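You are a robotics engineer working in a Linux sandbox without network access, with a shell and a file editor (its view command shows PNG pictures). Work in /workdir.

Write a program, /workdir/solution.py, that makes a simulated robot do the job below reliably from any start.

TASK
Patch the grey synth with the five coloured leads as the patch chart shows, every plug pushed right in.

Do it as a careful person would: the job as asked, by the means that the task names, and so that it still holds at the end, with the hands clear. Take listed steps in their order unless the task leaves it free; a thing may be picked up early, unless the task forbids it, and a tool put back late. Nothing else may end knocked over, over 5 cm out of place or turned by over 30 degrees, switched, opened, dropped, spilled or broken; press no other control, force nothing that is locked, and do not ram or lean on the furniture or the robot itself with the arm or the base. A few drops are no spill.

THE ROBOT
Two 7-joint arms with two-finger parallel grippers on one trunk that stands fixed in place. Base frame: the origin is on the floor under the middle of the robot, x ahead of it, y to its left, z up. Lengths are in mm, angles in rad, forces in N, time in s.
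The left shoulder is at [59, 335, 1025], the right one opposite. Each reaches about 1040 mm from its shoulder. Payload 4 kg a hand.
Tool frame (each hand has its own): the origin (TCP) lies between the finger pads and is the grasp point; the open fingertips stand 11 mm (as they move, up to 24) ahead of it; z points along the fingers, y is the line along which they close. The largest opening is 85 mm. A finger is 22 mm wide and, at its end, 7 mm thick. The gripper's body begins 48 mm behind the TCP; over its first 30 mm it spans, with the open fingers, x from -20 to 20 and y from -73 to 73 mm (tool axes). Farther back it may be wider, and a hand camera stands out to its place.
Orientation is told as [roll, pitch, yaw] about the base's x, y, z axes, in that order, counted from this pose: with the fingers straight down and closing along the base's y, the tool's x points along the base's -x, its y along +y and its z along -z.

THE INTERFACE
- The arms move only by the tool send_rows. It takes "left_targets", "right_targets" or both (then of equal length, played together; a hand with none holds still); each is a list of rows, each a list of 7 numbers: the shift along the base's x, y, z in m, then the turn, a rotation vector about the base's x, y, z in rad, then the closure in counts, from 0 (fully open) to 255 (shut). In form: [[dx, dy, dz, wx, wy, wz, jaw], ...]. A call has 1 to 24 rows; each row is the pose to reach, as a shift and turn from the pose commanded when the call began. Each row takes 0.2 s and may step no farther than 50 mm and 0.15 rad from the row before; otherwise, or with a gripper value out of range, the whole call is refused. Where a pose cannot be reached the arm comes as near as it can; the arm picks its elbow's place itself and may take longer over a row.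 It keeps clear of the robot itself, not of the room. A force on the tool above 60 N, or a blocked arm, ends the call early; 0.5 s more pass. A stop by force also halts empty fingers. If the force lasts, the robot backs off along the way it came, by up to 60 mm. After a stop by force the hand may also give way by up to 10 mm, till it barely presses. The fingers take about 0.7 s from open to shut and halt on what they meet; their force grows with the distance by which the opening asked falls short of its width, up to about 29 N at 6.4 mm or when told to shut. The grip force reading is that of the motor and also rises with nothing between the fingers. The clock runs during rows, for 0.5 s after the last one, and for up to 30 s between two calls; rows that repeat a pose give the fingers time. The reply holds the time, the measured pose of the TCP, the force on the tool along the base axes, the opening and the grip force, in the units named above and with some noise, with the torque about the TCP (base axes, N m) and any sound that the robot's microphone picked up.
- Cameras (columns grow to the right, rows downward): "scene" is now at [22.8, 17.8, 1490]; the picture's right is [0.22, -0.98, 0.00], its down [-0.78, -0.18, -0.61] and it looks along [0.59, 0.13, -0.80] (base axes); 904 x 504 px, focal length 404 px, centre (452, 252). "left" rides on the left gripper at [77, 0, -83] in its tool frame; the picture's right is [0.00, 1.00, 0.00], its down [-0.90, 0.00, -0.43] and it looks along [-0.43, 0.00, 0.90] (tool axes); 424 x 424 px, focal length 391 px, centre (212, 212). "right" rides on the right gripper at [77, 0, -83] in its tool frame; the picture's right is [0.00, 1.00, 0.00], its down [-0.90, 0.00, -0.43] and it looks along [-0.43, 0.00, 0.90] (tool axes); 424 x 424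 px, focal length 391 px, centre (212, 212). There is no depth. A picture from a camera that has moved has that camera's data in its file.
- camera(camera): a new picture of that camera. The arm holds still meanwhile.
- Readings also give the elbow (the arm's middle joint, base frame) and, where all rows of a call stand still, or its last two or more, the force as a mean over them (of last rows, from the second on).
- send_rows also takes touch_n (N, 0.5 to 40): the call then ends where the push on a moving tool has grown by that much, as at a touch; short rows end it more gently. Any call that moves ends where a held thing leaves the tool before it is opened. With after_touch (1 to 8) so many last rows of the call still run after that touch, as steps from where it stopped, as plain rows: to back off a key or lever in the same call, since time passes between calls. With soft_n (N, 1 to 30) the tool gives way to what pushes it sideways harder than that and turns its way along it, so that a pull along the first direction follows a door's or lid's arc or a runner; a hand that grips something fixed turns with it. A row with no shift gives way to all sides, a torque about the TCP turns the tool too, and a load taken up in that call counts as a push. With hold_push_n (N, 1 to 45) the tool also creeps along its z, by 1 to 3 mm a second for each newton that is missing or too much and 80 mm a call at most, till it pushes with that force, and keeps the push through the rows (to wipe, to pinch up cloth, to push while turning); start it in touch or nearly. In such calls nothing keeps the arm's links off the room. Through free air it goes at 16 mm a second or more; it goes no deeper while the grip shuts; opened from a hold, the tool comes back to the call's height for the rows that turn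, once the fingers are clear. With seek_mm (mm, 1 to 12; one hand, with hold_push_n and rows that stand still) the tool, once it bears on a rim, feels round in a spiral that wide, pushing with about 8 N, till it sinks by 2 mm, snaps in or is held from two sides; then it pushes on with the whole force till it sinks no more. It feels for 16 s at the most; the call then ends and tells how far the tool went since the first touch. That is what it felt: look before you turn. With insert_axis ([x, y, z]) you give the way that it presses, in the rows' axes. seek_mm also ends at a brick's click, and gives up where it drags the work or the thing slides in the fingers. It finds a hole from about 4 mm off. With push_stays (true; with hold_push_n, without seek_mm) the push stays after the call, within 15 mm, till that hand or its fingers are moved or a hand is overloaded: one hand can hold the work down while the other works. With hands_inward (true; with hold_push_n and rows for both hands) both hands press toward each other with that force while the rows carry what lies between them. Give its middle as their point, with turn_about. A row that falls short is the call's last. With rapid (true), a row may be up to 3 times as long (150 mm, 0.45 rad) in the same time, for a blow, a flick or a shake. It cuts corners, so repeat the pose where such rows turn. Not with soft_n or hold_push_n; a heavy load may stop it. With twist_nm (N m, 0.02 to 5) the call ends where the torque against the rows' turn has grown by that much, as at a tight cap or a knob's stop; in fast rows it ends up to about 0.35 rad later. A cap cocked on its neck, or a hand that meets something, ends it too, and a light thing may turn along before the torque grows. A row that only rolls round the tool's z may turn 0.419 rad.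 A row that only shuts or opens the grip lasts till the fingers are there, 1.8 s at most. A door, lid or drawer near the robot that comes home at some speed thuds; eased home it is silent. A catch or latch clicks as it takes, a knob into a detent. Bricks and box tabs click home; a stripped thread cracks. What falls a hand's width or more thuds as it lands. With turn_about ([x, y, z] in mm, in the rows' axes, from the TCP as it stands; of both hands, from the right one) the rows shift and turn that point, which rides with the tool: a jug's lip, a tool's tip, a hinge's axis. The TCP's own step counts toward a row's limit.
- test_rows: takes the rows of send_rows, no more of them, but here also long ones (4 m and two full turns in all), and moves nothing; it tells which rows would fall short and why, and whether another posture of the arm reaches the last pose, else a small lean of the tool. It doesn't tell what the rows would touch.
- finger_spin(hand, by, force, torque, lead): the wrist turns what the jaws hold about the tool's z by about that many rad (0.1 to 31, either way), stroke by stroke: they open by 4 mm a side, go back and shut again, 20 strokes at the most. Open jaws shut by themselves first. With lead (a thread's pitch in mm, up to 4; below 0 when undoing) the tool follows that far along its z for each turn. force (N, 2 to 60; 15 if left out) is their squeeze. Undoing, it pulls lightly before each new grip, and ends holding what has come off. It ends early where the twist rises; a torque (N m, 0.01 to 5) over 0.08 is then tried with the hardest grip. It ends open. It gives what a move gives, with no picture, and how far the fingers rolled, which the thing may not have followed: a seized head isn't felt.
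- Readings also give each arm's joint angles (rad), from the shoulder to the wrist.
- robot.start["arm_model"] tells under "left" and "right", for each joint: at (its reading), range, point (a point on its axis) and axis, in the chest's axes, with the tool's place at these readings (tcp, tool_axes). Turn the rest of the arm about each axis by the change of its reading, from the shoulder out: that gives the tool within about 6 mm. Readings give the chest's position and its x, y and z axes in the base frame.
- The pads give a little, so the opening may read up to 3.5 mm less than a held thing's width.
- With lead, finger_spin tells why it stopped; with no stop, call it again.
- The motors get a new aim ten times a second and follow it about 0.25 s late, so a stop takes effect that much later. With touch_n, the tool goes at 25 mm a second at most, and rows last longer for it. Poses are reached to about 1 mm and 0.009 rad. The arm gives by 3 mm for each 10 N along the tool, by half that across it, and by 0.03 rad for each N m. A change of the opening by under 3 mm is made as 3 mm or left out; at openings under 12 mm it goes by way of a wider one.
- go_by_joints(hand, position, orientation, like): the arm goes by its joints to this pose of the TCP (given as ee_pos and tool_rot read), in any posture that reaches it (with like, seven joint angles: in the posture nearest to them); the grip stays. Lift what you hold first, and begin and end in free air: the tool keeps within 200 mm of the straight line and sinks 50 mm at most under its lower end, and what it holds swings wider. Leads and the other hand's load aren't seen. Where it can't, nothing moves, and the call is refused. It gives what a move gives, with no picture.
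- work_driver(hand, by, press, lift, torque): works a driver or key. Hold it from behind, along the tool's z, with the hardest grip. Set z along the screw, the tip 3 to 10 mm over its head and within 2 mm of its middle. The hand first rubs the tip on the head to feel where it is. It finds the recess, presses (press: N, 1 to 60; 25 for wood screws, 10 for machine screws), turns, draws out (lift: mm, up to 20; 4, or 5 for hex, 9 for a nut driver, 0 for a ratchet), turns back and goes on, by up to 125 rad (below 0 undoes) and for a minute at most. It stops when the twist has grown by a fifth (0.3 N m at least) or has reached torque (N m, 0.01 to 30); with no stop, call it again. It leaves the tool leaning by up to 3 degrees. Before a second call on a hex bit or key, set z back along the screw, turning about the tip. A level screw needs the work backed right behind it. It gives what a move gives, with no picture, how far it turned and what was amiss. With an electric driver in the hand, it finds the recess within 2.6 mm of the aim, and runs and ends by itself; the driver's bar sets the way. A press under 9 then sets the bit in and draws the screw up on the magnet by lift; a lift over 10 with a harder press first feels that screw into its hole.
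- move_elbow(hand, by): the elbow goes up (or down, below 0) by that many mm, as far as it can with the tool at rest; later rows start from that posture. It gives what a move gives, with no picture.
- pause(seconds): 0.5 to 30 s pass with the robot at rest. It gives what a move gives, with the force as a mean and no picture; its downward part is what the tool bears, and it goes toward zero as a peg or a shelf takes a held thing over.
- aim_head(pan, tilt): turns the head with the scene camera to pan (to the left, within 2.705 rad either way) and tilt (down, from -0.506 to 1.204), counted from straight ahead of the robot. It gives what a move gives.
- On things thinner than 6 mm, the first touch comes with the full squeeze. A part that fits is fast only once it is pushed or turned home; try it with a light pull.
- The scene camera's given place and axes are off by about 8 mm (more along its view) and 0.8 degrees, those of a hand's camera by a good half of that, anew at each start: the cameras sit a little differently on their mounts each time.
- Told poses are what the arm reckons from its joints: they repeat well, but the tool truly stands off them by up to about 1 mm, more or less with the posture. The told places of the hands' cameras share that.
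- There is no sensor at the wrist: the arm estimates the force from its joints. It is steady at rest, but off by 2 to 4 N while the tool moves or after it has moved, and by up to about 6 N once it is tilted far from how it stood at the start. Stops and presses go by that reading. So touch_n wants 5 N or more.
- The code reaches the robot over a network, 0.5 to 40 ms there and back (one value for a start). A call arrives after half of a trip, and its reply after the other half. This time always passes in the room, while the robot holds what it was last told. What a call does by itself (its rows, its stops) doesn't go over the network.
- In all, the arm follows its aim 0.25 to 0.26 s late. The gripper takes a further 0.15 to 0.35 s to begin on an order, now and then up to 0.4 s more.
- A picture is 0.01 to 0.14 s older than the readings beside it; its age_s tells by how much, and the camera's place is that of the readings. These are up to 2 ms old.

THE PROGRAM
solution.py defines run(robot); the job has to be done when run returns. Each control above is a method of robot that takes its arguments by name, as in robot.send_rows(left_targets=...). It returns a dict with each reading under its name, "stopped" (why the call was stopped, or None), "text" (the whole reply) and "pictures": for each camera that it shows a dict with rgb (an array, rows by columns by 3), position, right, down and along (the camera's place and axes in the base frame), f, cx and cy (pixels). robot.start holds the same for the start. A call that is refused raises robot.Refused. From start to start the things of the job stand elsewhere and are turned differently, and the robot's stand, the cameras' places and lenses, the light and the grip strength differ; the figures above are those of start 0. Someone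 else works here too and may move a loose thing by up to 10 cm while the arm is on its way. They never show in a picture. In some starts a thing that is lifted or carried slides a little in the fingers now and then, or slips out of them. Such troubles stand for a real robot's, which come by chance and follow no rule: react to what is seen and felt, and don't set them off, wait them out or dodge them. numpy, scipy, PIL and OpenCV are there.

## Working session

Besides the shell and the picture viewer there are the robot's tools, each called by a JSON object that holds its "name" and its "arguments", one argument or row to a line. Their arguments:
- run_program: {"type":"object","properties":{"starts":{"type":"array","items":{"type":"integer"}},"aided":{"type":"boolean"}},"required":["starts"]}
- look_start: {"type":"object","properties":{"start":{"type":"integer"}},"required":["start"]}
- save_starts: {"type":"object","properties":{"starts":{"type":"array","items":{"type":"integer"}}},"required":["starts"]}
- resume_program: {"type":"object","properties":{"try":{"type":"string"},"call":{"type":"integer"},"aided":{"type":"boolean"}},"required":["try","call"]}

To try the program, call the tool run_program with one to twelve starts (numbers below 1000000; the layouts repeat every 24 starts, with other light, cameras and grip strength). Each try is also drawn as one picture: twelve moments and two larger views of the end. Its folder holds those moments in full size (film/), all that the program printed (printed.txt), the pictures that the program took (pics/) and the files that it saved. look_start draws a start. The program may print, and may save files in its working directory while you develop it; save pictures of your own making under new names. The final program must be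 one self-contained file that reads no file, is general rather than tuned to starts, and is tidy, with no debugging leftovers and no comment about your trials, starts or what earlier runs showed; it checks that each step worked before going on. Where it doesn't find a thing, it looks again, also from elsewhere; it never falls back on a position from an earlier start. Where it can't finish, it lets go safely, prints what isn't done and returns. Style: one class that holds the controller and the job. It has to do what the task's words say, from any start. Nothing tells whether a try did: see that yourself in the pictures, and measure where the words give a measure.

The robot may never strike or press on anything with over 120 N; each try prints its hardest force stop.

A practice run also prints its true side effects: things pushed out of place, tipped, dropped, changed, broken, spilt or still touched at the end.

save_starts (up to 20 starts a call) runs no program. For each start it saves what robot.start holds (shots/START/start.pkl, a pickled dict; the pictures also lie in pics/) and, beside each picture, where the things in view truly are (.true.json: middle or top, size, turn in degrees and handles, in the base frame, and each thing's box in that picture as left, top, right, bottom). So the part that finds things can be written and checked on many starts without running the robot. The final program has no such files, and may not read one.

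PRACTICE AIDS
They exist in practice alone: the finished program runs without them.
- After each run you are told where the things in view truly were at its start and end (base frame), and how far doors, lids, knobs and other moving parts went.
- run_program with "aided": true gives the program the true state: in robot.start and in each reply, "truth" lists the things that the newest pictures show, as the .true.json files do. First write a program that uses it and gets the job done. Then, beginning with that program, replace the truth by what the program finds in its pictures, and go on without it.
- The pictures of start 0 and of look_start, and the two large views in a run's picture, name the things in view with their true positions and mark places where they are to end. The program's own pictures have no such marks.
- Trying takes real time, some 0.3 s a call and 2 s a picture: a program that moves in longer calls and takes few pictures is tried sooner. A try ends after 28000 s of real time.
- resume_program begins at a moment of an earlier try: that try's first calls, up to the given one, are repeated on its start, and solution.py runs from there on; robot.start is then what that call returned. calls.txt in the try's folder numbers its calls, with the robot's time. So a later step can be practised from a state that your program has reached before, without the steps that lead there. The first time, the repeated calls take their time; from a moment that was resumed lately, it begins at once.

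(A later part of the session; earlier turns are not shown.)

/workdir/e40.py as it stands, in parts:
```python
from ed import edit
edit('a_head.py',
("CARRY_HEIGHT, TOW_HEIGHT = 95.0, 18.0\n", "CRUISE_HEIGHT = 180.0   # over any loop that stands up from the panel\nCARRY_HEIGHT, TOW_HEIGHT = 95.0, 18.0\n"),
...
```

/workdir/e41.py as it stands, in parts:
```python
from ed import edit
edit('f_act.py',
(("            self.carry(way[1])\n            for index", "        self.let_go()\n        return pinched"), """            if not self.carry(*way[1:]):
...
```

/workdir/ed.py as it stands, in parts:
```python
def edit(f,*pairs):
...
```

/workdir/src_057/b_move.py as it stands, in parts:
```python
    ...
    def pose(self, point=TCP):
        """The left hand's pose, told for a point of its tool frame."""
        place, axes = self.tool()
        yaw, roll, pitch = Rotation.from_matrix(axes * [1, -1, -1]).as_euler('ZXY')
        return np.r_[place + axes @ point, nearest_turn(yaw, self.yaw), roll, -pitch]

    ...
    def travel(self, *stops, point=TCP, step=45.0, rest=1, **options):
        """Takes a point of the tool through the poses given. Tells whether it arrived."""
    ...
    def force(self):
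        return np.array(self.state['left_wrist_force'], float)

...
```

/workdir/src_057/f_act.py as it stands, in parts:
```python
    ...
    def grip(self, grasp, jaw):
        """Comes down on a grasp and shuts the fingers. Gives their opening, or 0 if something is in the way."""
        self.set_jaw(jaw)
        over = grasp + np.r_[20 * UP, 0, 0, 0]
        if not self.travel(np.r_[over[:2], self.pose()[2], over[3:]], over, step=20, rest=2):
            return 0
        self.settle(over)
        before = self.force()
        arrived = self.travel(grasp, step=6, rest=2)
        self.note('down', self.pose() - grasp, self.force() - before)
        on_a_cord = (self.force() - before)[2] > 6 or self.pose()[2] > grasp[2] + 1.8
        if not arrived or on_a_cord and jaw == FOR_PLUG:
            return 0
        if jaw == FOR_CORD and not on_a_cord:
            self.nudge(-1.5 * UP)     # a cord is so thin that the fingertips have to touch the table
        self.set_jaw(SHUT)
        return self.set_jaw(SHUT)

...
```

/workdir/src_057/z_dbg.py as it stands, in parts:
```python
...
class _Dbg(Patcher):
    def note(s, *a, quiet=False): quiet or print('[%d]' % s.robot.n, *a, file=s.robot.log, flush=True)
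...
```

```bash
cd /workdir && cat src/c_see.py src/d_map.py
```

```text
    # ------------------------------------------------------------------ pictures

    def look(self, camera='left'):
        """A new picture, with its colour cast taken out."""
        picture = self.robot.camera(camera=camera)['pictures'][camera]
        rgb = np.asarray(picture['rgb'], np.float32)
        grey = rgb.mean(2)
        neutral = (grey > 40) & (grey < 235) & (np.ptp(rgb, axis=2) < 0.25 * grey)
        if neutral.sum() > 500:
            rgb = rgb / np.median(rgb[neutral] / grey[neutral][:, None], 0)
        return SimpleNamespace(
            rgb=cv2.GaussianBlur(rgb, (0, 0), 0.6), on_hand=camera == 'left', tool=self.tool(),
            place=np.array(picture['position'], float), f=picture['f'],
            axes=np.array([picture['right'], picture['down'], picture['along']], float).T,
            centre=np.array([picture['cx'], picture['cy']]) - 0.5)

    def look_from(self, *stations, then=()):
        """Pictures with the hand's camera at each station (x, y, z, yaw, tilt), ready for the poses to follow."""
        self.jaw, views = OPEN, []
        for station in stations:
            self.fly(camera_pose(*station), *then)
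            views.append(self.look())
        return views

    def project(self, view, points):
        """The pixels (column, row) at which a view shows points."""
        seen = (points - view.place) @ view.axes
        if view.on_hand:
            seen = (seen - self.mount[:3]) @ Rotation.from_rotvec(self.mount[3:]).as_matrix()
        return view.centre + view.f * seen[..., :2] / np.maximum(seen[..., 2:], 1)

    # ------------------------------------------------------------------ the synth

    def at(self, places):
        """Base coordinates of places (u, d, h)."""
        x, y, yaw = self.panel
        return [x, y, TABLE] + np.asarray(places, float) @ [ahead(yaw - np.pi / 2), -ahead(yaw), UP]

    def local(self, points):
        """The places (u, d, h) of points in base coordinates."""
        x, y, yaw = self.panel
        return (np.asarray(points, float) - [x, y, TABLE]) @ np.transpose([ahead(yaw - np.pi / 2), -ahead(yaw), UP])

    def best_pose(self, view, parts, poses):
        """The pose (x, y, yaw) at which a model fits a view best, refined from the best of those given; its score.

        Each part is a set of points (ahead, left, height), an image and the weight of its mean at these points.
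        """
        for size in (1, 0.5, 0.25, 0):
            scores = np.concatenate([
                sum(weight * sample(image, self.project(view, placed(points + TABLE * UP, some))).mean(1)
                    for points, image, weight in parts)
                for some in batches(poses)])
            best = poses[np.argsort(-scores)[:300]]
            poses = np.unique((best[:, None] + size * grid(*[span(1, 1)] * 3) * [4, 2, 0.024]).reshape(-1, 3), axis=0)
        return best[0], scores.max()

    def match_synth(self, view, poses):
        """Fits the synth to a view: a bluish box with brown cheeks, a pale band and two rows of dark jacks."""
        red, green, blue = cv2.split(view.rgb)
        warm, light = (red - blue) / (red + blue + 20), np.log((green + 5) / (np.median(green) + 5))
        brown = np.clip(warm / 0.2, 0, 1) * np.clip((red - green) / (red + green + 20) / 0.08, 0, 1)
        bluish = np.clip(-warm / 0.06, -1, 1)
        cheeks = np.r_[grid(np.linspace(5, 90, 7), (-153, 153), [100]), grid([-1], (-153, 153), np.linspace(10, 90, 7))]
        beside = np.r_[grid((15, 45, 80), (-140, 140), [97]), grid([0], (-140, 140), (20, 50, 80))]
        along = span(135, 45)
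        upper, lower = np.r_[grid((8, 88), along, [97]), grid([0], along, [64])], grid([0], along, (12, 52))
        jacks = JACKS[:, [1, 0, 2]] * [1, -1, 1]
        return self.best_pose(view, (
            (cheeks, brown, 1), (beside, brown, -0.7), (upper, bluish, 0.4), (lower, bluish, -0.4),
            (jacks, light, -1.5), (np.r_[jacks + [0, 14, 0], jacks - [0, 14, 0]], light, 1.5)), poses)

    def read_chart(self, view):
        """Which jacks the chart's drawing of the panel joins by each colour; None if it doesn't read clearly."""
        def drawn(places):
            down = CHART_SCALE * (JACKS[0, 2] - places[:, 2])
            return np.c_[-down * np.sin(CHART_LEAN), -CHART_SCALE * places[:, 0],
                         CHART_HEIGHT - down * np.cos(CHART_LEAN)]
        fits, _, saturation = tints(view.rgb)
        grey = view.rgb.mean(2)
        light = grey / cv2.medianBlur(np.clip(grey, 1, 255).astype(np.uint8), 41)
        marked = np.maximum.reduce([*fits.values(), np.clip(2.2 - 2.5 * light, 0, 1)])
        bluish = np.clip((view.rgb[..., 2] - view.rgb[..., 0]) / (grey + 10) / 0.15, 0, 1) * (1 - marked)
        dots = np.concatenate([JACKS + [u, 0, h] for u, h in ((0, 0), (3, 0), (-3, 0), (0, 3), (0, -3))])
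        band, paper = grid((-138, -104, 124, 138), [0], (68, 82)), grid((-138, -124, 104, 140), [0], (30, 44))
        parts = ((drawn(dots), marked, 1), (drawn(JACKS + [19, 0, 0]), marked, -0.5),
                 (drawn(band), bluish, 0.4), (drawn(paper), bluish, -0.4))
        pose, score = self.best_pose(view, parts, grid(range(780, 1060, 8), range(-100, 480, 6), span(0.42, 0.06)))
        pixels = self.project(view, placed(drawn(dots) + TABLE * UP, pose)[0])
        fits['white'] = np.clip(2.5 * light - 1.6, 0, 1) * (saturation < 0.2)
        patch = {}
        for colour, fit in fits.items():
            rows = sample(fit, pixels).reshape(-1, 2, len(JACKS) // 2).mean(0)
            second, first = np.sort(rows)[:, -2:].T
            if score < 0.7 or (first < 0.4).any() or (second > first / 2).any():
                return None
            patch[colour] = (int(rows[0].argmax()), int(rows[1].argmax()) + len(JACKS) // 2)
        self.chart = pose
        return patch if len(set(sum(patch.values(), ()))) == 2 * len(patch) else None

    def find_patch(self, overview):
        """Reads the chart until two pictures agree."""
        self.chart = self.panel + [220, 0, 0]
        readings = [self.read_chart(overview)]
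        for aside, back in ((0, 330), (-70, 340), (70, 340), (-140, 360), (140, 360), (0, 300)):
            station = (self.chart[0] - back, min(self.chart[1] + aside, self.wall - 120), TABLE + 430, 0, 1.05)
            patch = self.read_chart(*self.look_from(station))
            if patch and patch in readings:
                return patch
            readings.append(patch)
        raise RuntimeError('the chart could not be read')

    def find_edges(self, view):
        """The x of the bright table's front edge and the y of its left one, where the wall is."""
        def darkest_step(xs, ys, axis, inward):
            points = grid(xs, ys, [TABLE]).reshape(len(xs), len(ys), 3)
            inside, outside = (sample(light, self.project(view, points + way * np.array(inward))) for way in (1, -1))
            return np.median(inside - outside, 1 - axis).argmax()
        light = np.log(view.rgb.mean(2) + 5)
        xs, ys = np.arange(250, self.panel[0] - 150, 2), np.arange(self.panel[1] + 200, 700, 2)
        front = xs[darkest_step(xs, self.panel[1] + span(220, 10), 0, (7, 0, 0))]
        return np.array([front, ys[darkest_step(front + np.arange(20, 400, 10), ys, 1, (0, -7, 0))]])

    def plugs_shown(self, view):
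        """The filled jacks where a view shows the plug; white is too like the panel to be told."""
        fits, barrel = tints(view.rgb)[0], grid([0], (6, 14, 22), [0])
        return {jack for jack, colour in self.filled.items() if colour in fits
                and sample(fits[colour], self.project(view, self.at(JACKS[jack] + barrel))).mean() > 0.6}

    def sight_jacks(self, view, reach=4):
        """The pixel of each empty jack that shows within reach of where it is expected."""
        across, step = span(7 + reach, 0.25), 0.25
        patch = grid(across, [0], across)
        ring = np.clip((np.hypot(*np.meshgrid(span(7, step), span(7, step))) - 5.5) / 0.8 + 0.5, 0, 1)
        grey, found = view.rgb.mean(2), {}
        for jack in set(range(len(JACKS))) - self.plugs_shown(view):
            pixels = self.project(view, self.at(JACKS[jack] + patch))
            if pixels.min() < 0 or pixels.max() > len(grey) - 1:
                continue
            fit = cv2.matchTemplate(sample(grey, pixels).reshape(len(across), -1), ring.astype(np.float32),
                                    cv2.TM_CCOEFF_NORMED)
            best = np.unravel_index(fit.argmax(), fit.shape)
            if fit.max() > 0.7 and 0 < min(best) and max(best) < len(fit) - 1:
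                u, h = np.array(ndimage.center_of_mass(np.maximum(fit - fit.max() + 0.04, 0))) * step - reach
                found[jack] = self.project(view, self.at(JACKS[jack] + [u, 0, h]))
        return found

    def fit_panel(self, views, reach, doubts):
        """Fits the panel's pose and the camera's seat, which are unsure by the doubts, to the jacks in some views.

        Gives by how many pixels each sighted jack then misses.
        """
        def misses(change):
            self.panel, self.mount = np.split(before + change * doubts, [3])
            jacks = self.at(JACKS)
            return np.concatenate([self.project(view, jacks[jack]) - pixel for view, jack, pixel in sighted] + [change])
        before = np.r_[self.panel, self.mount]
        sighted = [(view, *sighting) for view in views for sighting in self.sight_jacks(view, reach).items()]
        fit = least_squares(misses, np.zeros(len(doubts)), loss='soft_l1')
        return np.hypot(*misses(fit.x)[:-len(doubts)].reshape(-1, 2).T)

    def follow_panel(self, *views):
        """Takes up small shifts of the synth. Tells whether its jacks and plugs are still about where they were."""
        self.note('', setattr(self, 'p0', self.panel), quiet=True)
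        self.fit_panel(views, 7, SHIFTED)
        misses = self.fit_panel(views, 7, SHIFTED)
        self.note('   follow', (self.panel - self.p0) * [1, 1, 100], misses)
        plugs = sum(len(self.plugs_shown(view)) for view in views)
        return len(misses) + plugs > len(views) and np.mean(np.r_[misses, 0] < 2.5) > 0.6

    def panel_station(self, u, yaw):
        """A station from which the hand's camera sees a part of the panel as squarely as the arm allows."""
        stations = [(*self.at([u, d, 215]), yaw, tilt) for d, tilt in ((110, 0.78), (90, 0.67), (70, 0.55))]
        return next((station for station in stations if self.reaches(camera_pose(*station))), stations[-1])

    def measure_panel(self):
        """From a rough pose of the synth, measures its jacks with the hand's camera. Tells whether they showed."""
        enough = (len(JACKS) - len(self.filled)) / 3
        views = self.look_from((*self.at([0, 180, 420]), self.panel[2], 0.78))
        self.panel, score = self.match_synth(views[0], self.panel + grid(span(64, 8), span(56, 4), span(0.16, 0.04)))
        self.note('far', self.panel, round(score, 2), len(self.sight_jacks(views[0], 6)))
        if len(self.fit_panel(views, 6, SHIFTED)) < enough:
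            return False
        views += self.look_from(*[self.panel_station(u, self.panel[2] / 2 + turn)
                                  for u, turn in ((-70, 0), (0, -0.5), (0, 0.5), (70, 0))])
        self.fit_panel(views, 9, UNKNOWN)
        misses = self.fit_panel(views, 5, UNKNOWN)
        self.note('near', self.panel, self.mount, len(misses), np.percentile(np.r_[misses, 0], [50, 90, 100]))
        return (misses < 1.5).sum() > enough * len(views)

    def find_panel(self):
        """Finds the synth with the head camera, trying each likely place with the hand's. Gives the head's view."""
        for pan, hand_y in ((0.25, PARKED[1]), (0.05, PARKED[1]), (0.4, -100)):
            self.fly(np.r_[PARKED[0], hand_y, PARKED[2:]])
            self.state = self.robot.aim_head(pan=pan, tilt=0.85)
            overview, untried = self.look('scene'), grid(range(480, 880, 10), range(-200, 520, 5), span(0.7, 0.07))
            for _ in range(2):
                rough, score = self.match_synth(overview, untried)
                self.note('head', rough, round(score, 2))
                if score < 0.5:
                    break
                self.panel, untried = rough, untried[np.linalg.norm(untried[:, :2] - rough[:2], axis=1) > 60]
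                self.edge, self.wall = corner = self.find_edges(overview)
                if self.measure_panel():
                    self.edge, self.wall = corner + (self.panel - rough)[:2]
                    self.map = None
                    return overview
        raise RuntimeError('the synth was not found')

    def stands_out(self, view, jack):
        """How far the outline of the plug in a jack shows out from where it is when right in; zero if it is hidden."""
        middle, forward, step, reach = self.at(JACKS[jack] + [0, BARREL_FRONT, 0]), ahead(self.panel[2]), 0.25, 12
        side = np.cross(forward, middle - view.place)
        slant = (middle - view.place) @ forward / np.linalg.norm(side)
        along, across = np.meshgrid(span(26, step), span(9, step), indexing='ij')
        rim = slant * np.sqrt(np.maximum(PLUG_RADIUS ** 2 - across ** 2, 0))
        outline = (rim > 0) & (along < BARREL_FRONT + rim) & ((along > BARREL_BACK - rim) | (np.abs(across) < 3))
        places = grid(span(26 + reach, step), span(13, step)).reshape(-1, len(span(13, step)), 2)
        pixels = self.project(view, middle + places @ [forward, unit(side)])
        fits = {colour: sample(fit, pixels) for colour, fit in tints(view.rgb)[0].items()}
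        light = np.log(sample(view.rgb.mean(2), pixels) + 5)
        own = fits.pop(self.filled[jack], (light - np.percentile(light, 35, 1, keepdims=True)) / 0.25)
        patch = np.where(np.max([*fits.values()], 0) > 0.5, 0.6, np.clip(own, 0.5, 0.7))
        fit = cv2.matchTemplate(np.float32(patch), np.float32(outline), cv2.TM_CCOEFF_NORMED).max(1)
        return reach - step * fit.argmax() if fit.max() > 0.6 else 0.0
    # ------------------------------------------------------------------ the leads on the table

    def read_map(self, layer, points):
        """The values of one of the map's layers at points on the table."""
        return sample(layer, points[..., :2] - self.map.corner)

    def draw_map(self, view, fresh=0.0):
        """Enters a view in the map where no view has looked more steeply down, and in a cone fresh wide."""
        pixels = self.project(view, self.map.points).astype(np.float32)
        rows, columns = (np.indices(view.rgb.shape[:2]) - view.centre[::-1, None, None]) / view.f
        clear = np.uint8((rows < 0.09) | (np.abs(columns) < 0.3))
        hidden = [grid((-161, 161), (3, -102), (0, 102))]
        hidden += [JACKS[jack] + grid((-8, 8), (0, 42), (-8, 8)) for jack in self.filled]
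        for box in hidden:
            cv2.fillConvexPoly(clear, cv2.convexHull(np.int32(self.project(view, self.at(box)).round())), 0)
        seen = cv2.remap(clear, pixels, None, cv2.INTER_NEAREST) > 0
        rgb = cv2.remap(view.rgb, pixels, None, cv2.INTER_LINEAR, borderMode=cv2.BORDER_REPLICATE)
        layers, hue, saturation = tints(rgb)
        layers['white'] = np.clip(3 - 10 * saturation, 0, 1) * bright_strips(
            rgb.mean(2), np.maximum.reduce([*layers.values()]), seen & (self.map.points[..., 0] > self.edge + 12))
        tan = np.uint8((saturation > 0.3) & (np.abs(hue - 28) < 13) & seen & (self.map.points[..., 0] > self.edge + 25))
        layers['foreign'] = cv2.dilate(cv2.erode(tan, np.ones((7, 7))), np.ones((35, 35)))
        slant = np.linalg.norm(self.map.points[..., :2] - view.place[:2], axis=2) / (view.place[2] - TABLE)
        better = seen & (slant < np.maximum(self.map.slant, fresh))
        self.map.slant[better] = slant[better]
        for name, layer in layers.items():
            self.map.layers.setdefault(name, np.zeros(seen.shape, np.float32))[better] = layer[better]

    def survey(self, number):
        """Maps the table round the synth, a pixel to the mm. Tells whether the synth is where it was.

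        The first of the surveys begins a new map; the others are drawn over it.
        """
        if number == 0 or self.map is None:
            corner = np.round(self.panel[:2]) - [400, 450]
            x, y = np.meshgrid(np.arange(620) + corner[0], np.arange(900) + corner[1])
            self.map = SimpleNamespace(corner=corner, layers={}, slant=np.full(x.shape, np.inf),
                                       points=np.dstack([x, y, np.full(x.shape, TABLE + PLUG_RADIUS)]))
        self.map.slant += 10
        apart, out, height = SURVEYS[number]
        places = self.at([(-apart, out, height), (0, out + 30, height), (apart, out, height)])
        places[:, 1] = np.clip(places[:, 1], -150, self.wall - 110)
        views = self.look_from(*[(*place, 0, 0.52) for place in places[::1 if self.pose()[1] > self.panel[1] else -1]])
        for view in views:
            self.draw_map(view)
        return any(self.sight_jacks(view) or len(self.plugs_shown(view)) > 1 for view in views)

    def match_plug(self, colour, poses):
        """How well a plug of that colour fits the map at each pose (x, y, yaw)."""
        barrel = grid(np.linspace(-15.5, 11.5, 10), (-4.5, -2, 0, 2, 4.5))
        tail = grid(np.arange(-40, -18, 3), [0])
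        sides = grid(np.linspace(-15, 11, 8), (-7.5, 7.5))
        ends = np.r_[grid((14.5, 17, 21), (-4.5, -3, 3, 4.5)), grid((-19, -23, -27), (-6, 6))]
        return sum(weight * self.read_map(self.map.layers[colour], placed(points, poses)).mean(1)
                   for points, weight in ((barrel, 0.75), (tail, 0.25), (sides, -0.4), (ends, -0.6)))

    def loose_plugs(self, colour):
        """The plugs of that colour that the map shows on the table."""
        thick = cv2.blur(self.map.layers[colour], (9, 9)) > 0.7
        thick &= cv2.blur(self.map.layers[colour], (35, 35)) < 0.62
        spots = self.map.points[::2, ::2, :2][thick[::2, ::2]]
        if not len(spots):
            return []
        poses = np.array([(x, y, yaw) for x, y in spots for yaw in np.arange(0, 2 * np.pi, np.pi / 15)])
        scores = np.concatenate([self.match_plug(colour, some) for some in batches(poses)])
        plugs = []
        while len(plugs) < 2 - list(self.filled.values()).count(colour) and scores.max() > 0.35:
            pose = poses[scores.argmax()]
            for size in (1, 0.25):
                trials = pose + size * grid(span(3, 1), span(3, 1), span(0.16, 0.04))
                fits = self.match_plug(colour, trials)
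                pose = trials[fits.argmax()]
            along, aside = relative(poses, pose)
            scores[(np.abs(along) < 25) & (np.abs(aside) < 9)] = 0
            if fits.max() > 0.5:
                plugs.append(SimpleNamespace(colour=colour, pose=pose, score=fits.max()))
        return plugs

    def mapped_points(self, *colours):
        """The x and y of points on the leads named."""
        solid = False
        for colour in colours:
            mask = cv2.morphologyEx(np.uint8(self.map.layers[colour] > 0.45), cv2.MORPH_OPEN, np.ones((2, 2)))
            _, labels, stats, _ = cv2.connectedComponentsWithStats(mask)
            solid |= (mask > 0) & (stats[labels, cv2.CC_STAT_AREA] > 30)
        return self.map.points[::2, ::2, :2][(solid & (self.map.points[..., 0] > self.edge + 10))[::2, ::2]]

    def cord_pieces(self, colour):
        """Poses (x, y, yaw) on straight pieces of the cord of that colour, each in one of its two directions."""
        line, sides = grid(span(12, 3), [0]), grid(span(12, 4), (-4.5, 4.5))
        spots = self.mapped_points(colour)
        poses = np.array([(x, y, yaw) for x, y in spots for yaw in span(np.pi / 2, np.pi / 30)[1:]]).reshape(-1, 3)
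        fits = sum(weight * self.read_map(self.map.layers[colour], placed(points, poses)).mean(1)
                   for points, weight in ((line, 1), (sides, -1)))
        pieces = []
        while fits.max(initial=0) > 0.55:
            pieces.append(poses[fits.argmax()])
            fits[np.linalg.norm(poses[:, :2] - pieces[-1][:2], axis=1) < 7] = 0
        return pieces
```

```bash
cd /workdir && cat > e43.py <<'E'
from ed import edit
edit('f_act.py',
("""        before = self.force()
        arrived = self.travel(grasp, step=6, rest=2)
        self.note('down', self.pose() - grasp, self.force() - before)
        on_a_cord = (self.force() - before)[2] > 6 or self.pose()[2] > grasp[2] + 1.8
""",
"""        arrived = self.travel(grasp, step=6, rest=2)
        self.note('down', self.pose() - grasp, self.force())
        shortfall = self.pose()[2] - grasp[2]
        on_a_cord = shortfall > np.median(self.shortfalls) + 1.7
        self.shortfalls.append(shortfall)
"""))
edit('a_head.py',
("""        self.map = None
        self.attempts""",
"""        self.shortfalls = [0.0]           # how far over each grasp on the table the hand came to rest
        self.map = None
        self.attempts"""))
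E
PYTHONPATH=/workdir python3 e43.py && sh mk.sh && cat src/e_plan.py && cat un.sh
```

```text
    # ------------------------------------------------------------------ choosing what to do

    def reaches(self, pose, point=TCP):
        """Whether the arm can put a point of the tool at a pose, and keep off the wall."""
        axes = hand_axes(*pose[3:])
        place = pose[:3] - axes @ point
        return (WRIST_RANGE[0] < np.linalg.norm(place + axes @ WRIST - SHOULDER) < WRIST_RANGE[1]
                and (place + self.outline @ axes.T)[:, 1].max() < self.wall - 6)

    def collides(self, pose):
        """Whether a hand pose is out of reach or meets something."""
        points = pose[:3] + self.outline @ hand_axes(*pose[3:]).T
        u, d, h = self.local(points).T
        hit = (np.abs(u) < SYNTH_HALF_WIDTH + 4) & (d < 5) & (d > -SYNTH_DEPTH - 4) & (h < SYNTH_HEIGHT + 4)
        for jack in self.filled:
            hit |= (np.abs(u - JACKS[jack, 0]) < 12) & (d > 0) & (d < 42) & (h < JACKS[jack, 2] + 9)
        hit |= (h < 85) & (self.read_map(self.map.layers['foreign'], points) > 0.5)
        return hit.any() or not self.reaches(pose)

    def grasp_for(self, pose, grips=GRIPS):
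        """The first of the grips that the hand can take at a pose (x, y, yaw); None if it can take none."""
        return next((grasp for grip in grips if not self.collides(grasp := table_grasp(pose, *grip))), None)

    @staticmethod
    def clearance(pose, points, own=False, front=15):
        """The distance from the axis of a plug at that pose, up to front, to the nearest of the points on a lead."""
        along, aside = relative(points, pose)
        distance = np.hypot(along - np.clip(along, -10, front), aside)
        itself = (np.abs(aside) < 4) & (along > 10) & (along < PIN_TIP + 4)
        if own:
            itself |= (along < BARREL_FRONT + 4) & (np.abs(aside) < 9.5 + 0.6 * np.maximum(-20 - along, 0))
        return distance[~itself].min(initial=100)

    def room_at(self, plug, colours=COLOURS, front=15):
        """The clearance of a loose plug from the leads named."""
        return min(self.clearance(plug.pose, self.mapped_points(colour), colour == plug.colour, front)
                   for colour in colours)

    def failures(self, colour, pose):
        """How often a lead has been tried for at that place."""
        return sum(other == colour and np.linalg.norm(place[:2] - pose[:2]) < 12 for other, place in self.attempts)

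    def empty_jacks(self, colour):
        return [jack for jack in self.patch[colour] if jack not in self.filled]

    def on_table(self, u, d, turn=0.0):
        """The pose (x, y, yaw) at a place by the synth, turned to the left from facing it."""
        return np.r_[self.at([u, d, 0])[:2], self.panel[2] + turn]

    def facing(self, u, d, h, tilt=HANG_TILT):
        """The hand's pose at a place by the synth, facing it."""
        return np.r_[self.at([u, d, h]), self.panel[2], 0, tilt]

    def loop_shape(self, colour):
        """Points below a lead once it has both its plugs in."""
        left, right = np.sort(JACKS[list(self.patch[colour]), 0])
        middle, half = (left + right) / 2, max(16, 0.27 * (right - left))
        depth = 166 - 0.0015 * (right - left) ** 2
        corners = ((left, 0), (left, 45), (middle - half, depth - 35), (middle, depth),
                   (middle + half, depth - 35), (right, 45), (right, 0))
        return polyline(*[self.on_table(*corner)[:2] for corner in corners])

    def unfit(self, colour, pose):
        """The cost of laying a plug at a pose (x, y, yaw), whatever other leads lie there."""
        if self.grasp_for(pose, GRIPS[:1]) is None or pose[0] < self.edge + 55:
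            return 2.0
        unseen = not np.isfinite(self.read_map(self.map.slant, placed(grid((-20, 20), (-20, 20)), pose))).all()
        return 0.3 * unseen + 0.4 * self.failures(colour, pose) + max(0, abs(self.local([*pose[:2], 0])[0]) - 220) / 100

    def landings(self, colour, jack):
        """Ways to lay down a hanging lead's far plug as the other goes to a jack: its pose, the cost and the path."""
        home, across = JACKS[jack, 0], JACKS[sum(self.patch[colour]) - jack, 0] - JACKS[jack, 0]
        for side, apart, d in grid((-1, 1), range(110, 201, 15), range(130, 221, 30)):
            u = home + side * (apart + 24)
            over = d - HANGS_BEHIND
            path = [self.facing(u, over, HANG_HEIGHT), self.facing(u - side * 10, over, HANGS_BELOW - 12),
                    self.facing((u + home) / 2 - side * 10, (over + 50) / 2, HANGS_BELOW - 90)]
            pose = self.on_table(home + side * apart, d, -side * np.arctan2(apart, 180 - d))
            if np.hypot(apart + BOOT_END, d - 40) < LEASH and self.reaches(path[0], tip_in(GRIPS[0])):
                kink = max(0, -side * across - 40) / 150      # a cord that is taken back across stays by the panel
                tried = sum(np.exp(-np.linalg.norm(place - path[0]) / 50)
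                            for other, place in self.drapes if other == colour)
                yield pose, self.unfit(colour, pose) + kink + tried + (abs(apart - 170) + abs(d - 190)) / 600, path

    def grips_at(self, jack, filled):
        """The grips with which the arm can push a plug into a jack between the filled ones."""
        lean = lean_for(jack, frozenset(filled))
        place = self.at(JACKS[jack] - [0, PIN_LENGTH + 6, 0])
        return [grip for grip in GRIPS
                if lean is not None and self.reaches(np.r_[place, self.panel[2], lean, grip[0]], tip_in(grip))]

    def ready_plugs(self, colour, grips=GRIPS, beside=COLOURS):
        """The loose plugs of a lead that the hand can take from between the leads named, the freest first.

        A plug that was draped lies on top of the other leads, so that they may pass under its pin.
        """
        front, needed = (0, ROOM - 6) if len(self.empty_jacks(colour)) == 1 else (15, ROOM - 3)
        plugs = [plug for plug in self.loose_plugs(colour) if self.grasp_for(plug.pose, grips) is not None
                 and self.failures(colour, plug.pose) < 2 and self.room_at(plug, beside, front) > needed]
        return sorted(plugs, key=lambda plug: self.failures(colour, plug.pose) - min(self.room_at(plug), 30) / 20
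                      + np.abs(self.grasp_for(plug.pose, grips)[3:]) @ [0.05, 0, 0.5])

    def plan(self, colours):
        """Of the loose leads, the one to take now, its first jack and the path that lays down its other plug.

        That begins the order in which plugs are least likely to lie under or beside other leads.
        """
        def risks(colour, poses, doubt):
            """Poses by leads by (as it lies, once it is patched): the risk that it is in the fingers' way."""
            table = np.reshape([[(risk(self.clearance(pose, lying[other], other == colour), doubt),
                                  risk(self.clearance(pose, loops[other]), doubt + 4)) for other in COLOURS]
                                for pose in poses], (-1, len(COLOURS), 2))
            return table * [1, 0.9]
        lying = {colour: self.mapped_points(colour) for colour in COLOURS}
        loops = {colour: self.loop_shape(colour) for colour in COLOURS}
        taking, laying = {}, {}
        for colour in colours:
            taking[colour] = risks(colour, [plug.pose for plug in self.ready_plugs(colour, beside=[colour])], 2)
            for jack in self.patch[colour]:
                ways = list(self.landings(colour, jack))
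                table = risks(colour, [way[0] for way in ways], 7)
                table[:, COLOURS.index(colour)] = 0
                laying[jack] = table, np.array([way[1] for way in ways]), [way[2] for way in ways]

        @cache
        def awkward(jack, filled):
            """The cost of getting at a jack between the filled ones."""
            return min((0.1 * bool(lean_for(jack, filled)) + tilt / 2 for tilt, _ in self.grips_at(jack, filled)),
                       default=np.inf)

        @cache
        def best(left):
            """The cost of patching the leads that are left, and the first step."""
            if not left:
                return 0, None
            done = [int(colour in colours and colour not in left) for colour in COLOURS]
            filled = frozenset(self.filled).union(*(self.patch[colour] for colour in colours if colour not in left))
            options = []
            for colour in left:
                freeing = taking[colour][:, range(len(COLOURS)), done].max(1).min(initial=1)
                cost = freeing * (0.3 + 0.08 * len(left)) + 0.15 * len(left) * self.setbacks[colour]
                cost += best(tuple(other for other in left if other != colour))[0]
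                for one, two in permutations(self.patch[colour]):
                    table, costs, paths = laying[one]
                    costs = costs + table[:, range(len(COLOURS)), done].max(1)
                    if paths and two not in filled:
                        reaching = awkward(one, filled) + awkward(two, filled | {one})
                        options.append((cost + reaching + costs.min(), (colour, one, paths[costs.argmin()])))
            return cheapest(options)
        cost, step = best(tuple(colours))
        self.note('plan cost', round(cost, 2))
        if cost == np.inf:
            raise RuntimeError('the hand cannot get at all the jacks')
        return step

    def plug_behind(self, colour, place):
        """Where the plug lies that a pull at a place on a lead draws first; if none shows, the lead's far end."""
        points = self.mapped_points(colour)
        ends = [plug.pose[:2] for plug in self.loose_plugs(colour)]
        return min(ends, key=lambda end: np.linalg.norm(end - place),
                   default=points[np.linalg.norm(points - place, axis=1).argmax()])

    def outward(self, colour, pose):
        """The direction square to a lead's cord at a pose (x, y, yaw), away from the lead's other leg."""
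        along, aside = relative(self.mapped_points(colour), pose)
        return ahead(pose[2] - np.copysign(np.pi / 2, aside[np.hypot(along, aside) < 80].sum()))[:2]

    def thin_pieces(self, colour):
        """The poses (x, y, yaw) at which a lead can be pinched, on its cord or its pins, each with a cost."""
        plugs = np.reshape([plug.pose for plug in self.loose_plugs(colour)], (-1, 3))
        for piece in self.cord_pieces(colour):
            if (leg := np.linalg.norm((plugs - piece)[:, :2], axis=1).min(initial=200)) > SHORTEST_LEG:
                yield piece, leg / 200
        for plug in plugs:
            yield plug + (PIN_TIP + 2) * ahead(plug[2]), 2.0

    def pinches(self, colour, near=None):
        """For each leg of a lead: the cost and the grasp of the pinch on it where the fingers have most room.

        Inside another lead's loop they are likely to catch on it.
        """
        points, others = self.mapped_points(*COLOURS), self.mapped_points(*set(COLOURS) - {colour})
        legs = {}
        for piece, cost in self.thin_pieces(colour):
            along, aside = relative(points, piece)
            distance = np.hypot(np.maximum(np.abs(along) - 6, 0), aside)
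            left, right = (distance[side * aside > 4 + along ** 2 / 60].min(initial=25) for side in (1, -1))
            shift = np.clip((min(left, 19) - min(right, 19)) / 2, -3.5, 3.5)
            if (room := min(left - shift, right + shift)) < 11 or piece[0] < self.edge + 15:
                continue
            along, aside = relative(others, np.r_[piece[:2], self.panel[2]])
            cost += 2 * ((along < 0) & (np.abs(aside) < 4)).any() - room / 12
            for turn in (0, np.pi):
                grasp = self.grasp_for(piece + shift * ahead(piece[2] + np.pi / 2) + turn * UP, CORD_GRIPS)
                if grasp is not None and (near is None or np.linalg.norm((grasp - near)[:4] * [1, 1, 0, 20]) < 30):
                    option = cost + self.failures(colour, grasp) + grasp[5] + 0.2 * abs(grasp[3]), grasp
                    legs.setdefault(self.outward(colour, piece)[1] > 0, []).append(option)
        return [cheapest(options) for options in legs.values()]

    def tow_from(self, colour, grasp):
        """The cost and the hand's poses of the low tow from a pinch that is likeliest to leave a plug lying free.

        The pinch is drawn back from the plug, then aside. Away from its other leg, that also parts the two plugs.
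        """
        points, others = self.mapped_points(*COLOURS), KDTree(self.mapped_points(*set(COLOURS) - {colour}))
        pinch = shifted(grasp, FINGERTIP)[:2]
        leg, outward = self.plug_behind(colour, pinch) - pinch, self.outward(colour, np.r_[pinch, grasp[3]])
        options = []
        for back, on, out in grid((10, 40, 70, 100), range(-150, 61, 30), span(255, 30)):
            corners = pinch + np.array([(0, 0), (-back, 0), (on, out)]) @ [unit(leg), outward]
            if corners[1, 0] < min(pinch[0] - 25, TOW_LIMIT) or corners[2, 0] < self.edge + 25:
                continue
            lag = unit(unit(leg) - 0.7 * unit(corners[2] - corners[1]))       # the stiff cord trails only a little
            by_the_pin = np.linalg.norm(leg) < SHORTEST_LEG - 5
            plug = np.r_[corners[2] + np.linalg.norm(leg) * lag, heading(-leg if by_the_pin else lag)]
            track = polyline(*corners, step=10)
            fingers_cross, plug_crosses = others.query([track, track + leg])[0] < 8
            cost = self.unfit(colour, plug) + 2 * risk(self.clearance(plug, points) - 10, 10) + fingers_cross.any()
            options.append((cost + np.clip((130 - out) / 150, 0, 1.5) + 0.02 * (1 + plug_crosses).sum(), corners))
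        for cost, corners in sorted(options, key=lambda option: option[0]):
            way = [grasp + np.r_[corner - pinch, TOW_HEIGHT, 0, 0, 0] for corner in corners]
            if not any(map(self.collides, polyline(*way, step=40))):
                return cost, way
        return np.inf, None

    def tow_for(self, colour, near=None):
        """The best pinch on a lead, then the hand's poses that tow it; None if there is none."""
        options = []
        for cost, grasp in self.pinches(colour, near):
            towing, way = self.tow_from(colour, grasp)
            if way:
                options.append((cost / 2 + towing, [grasp, *way]))
        return cheapest(options)[1]
# usage: un.sh RUN : the unusual events of a batch
for d in runs/$1_*; do echo "## $d probes $(grep -c ' probe ' $d/log.txt)"; grep -E "\] +elbow .* -> [0-9]|ROCK CUT|REFUSED|NOT ARR|stalled|stopped|leant|again|Trace|unsettled|heard|no jacks|lay$|\] end" $d/log.txt | cut -c1-150; done
```

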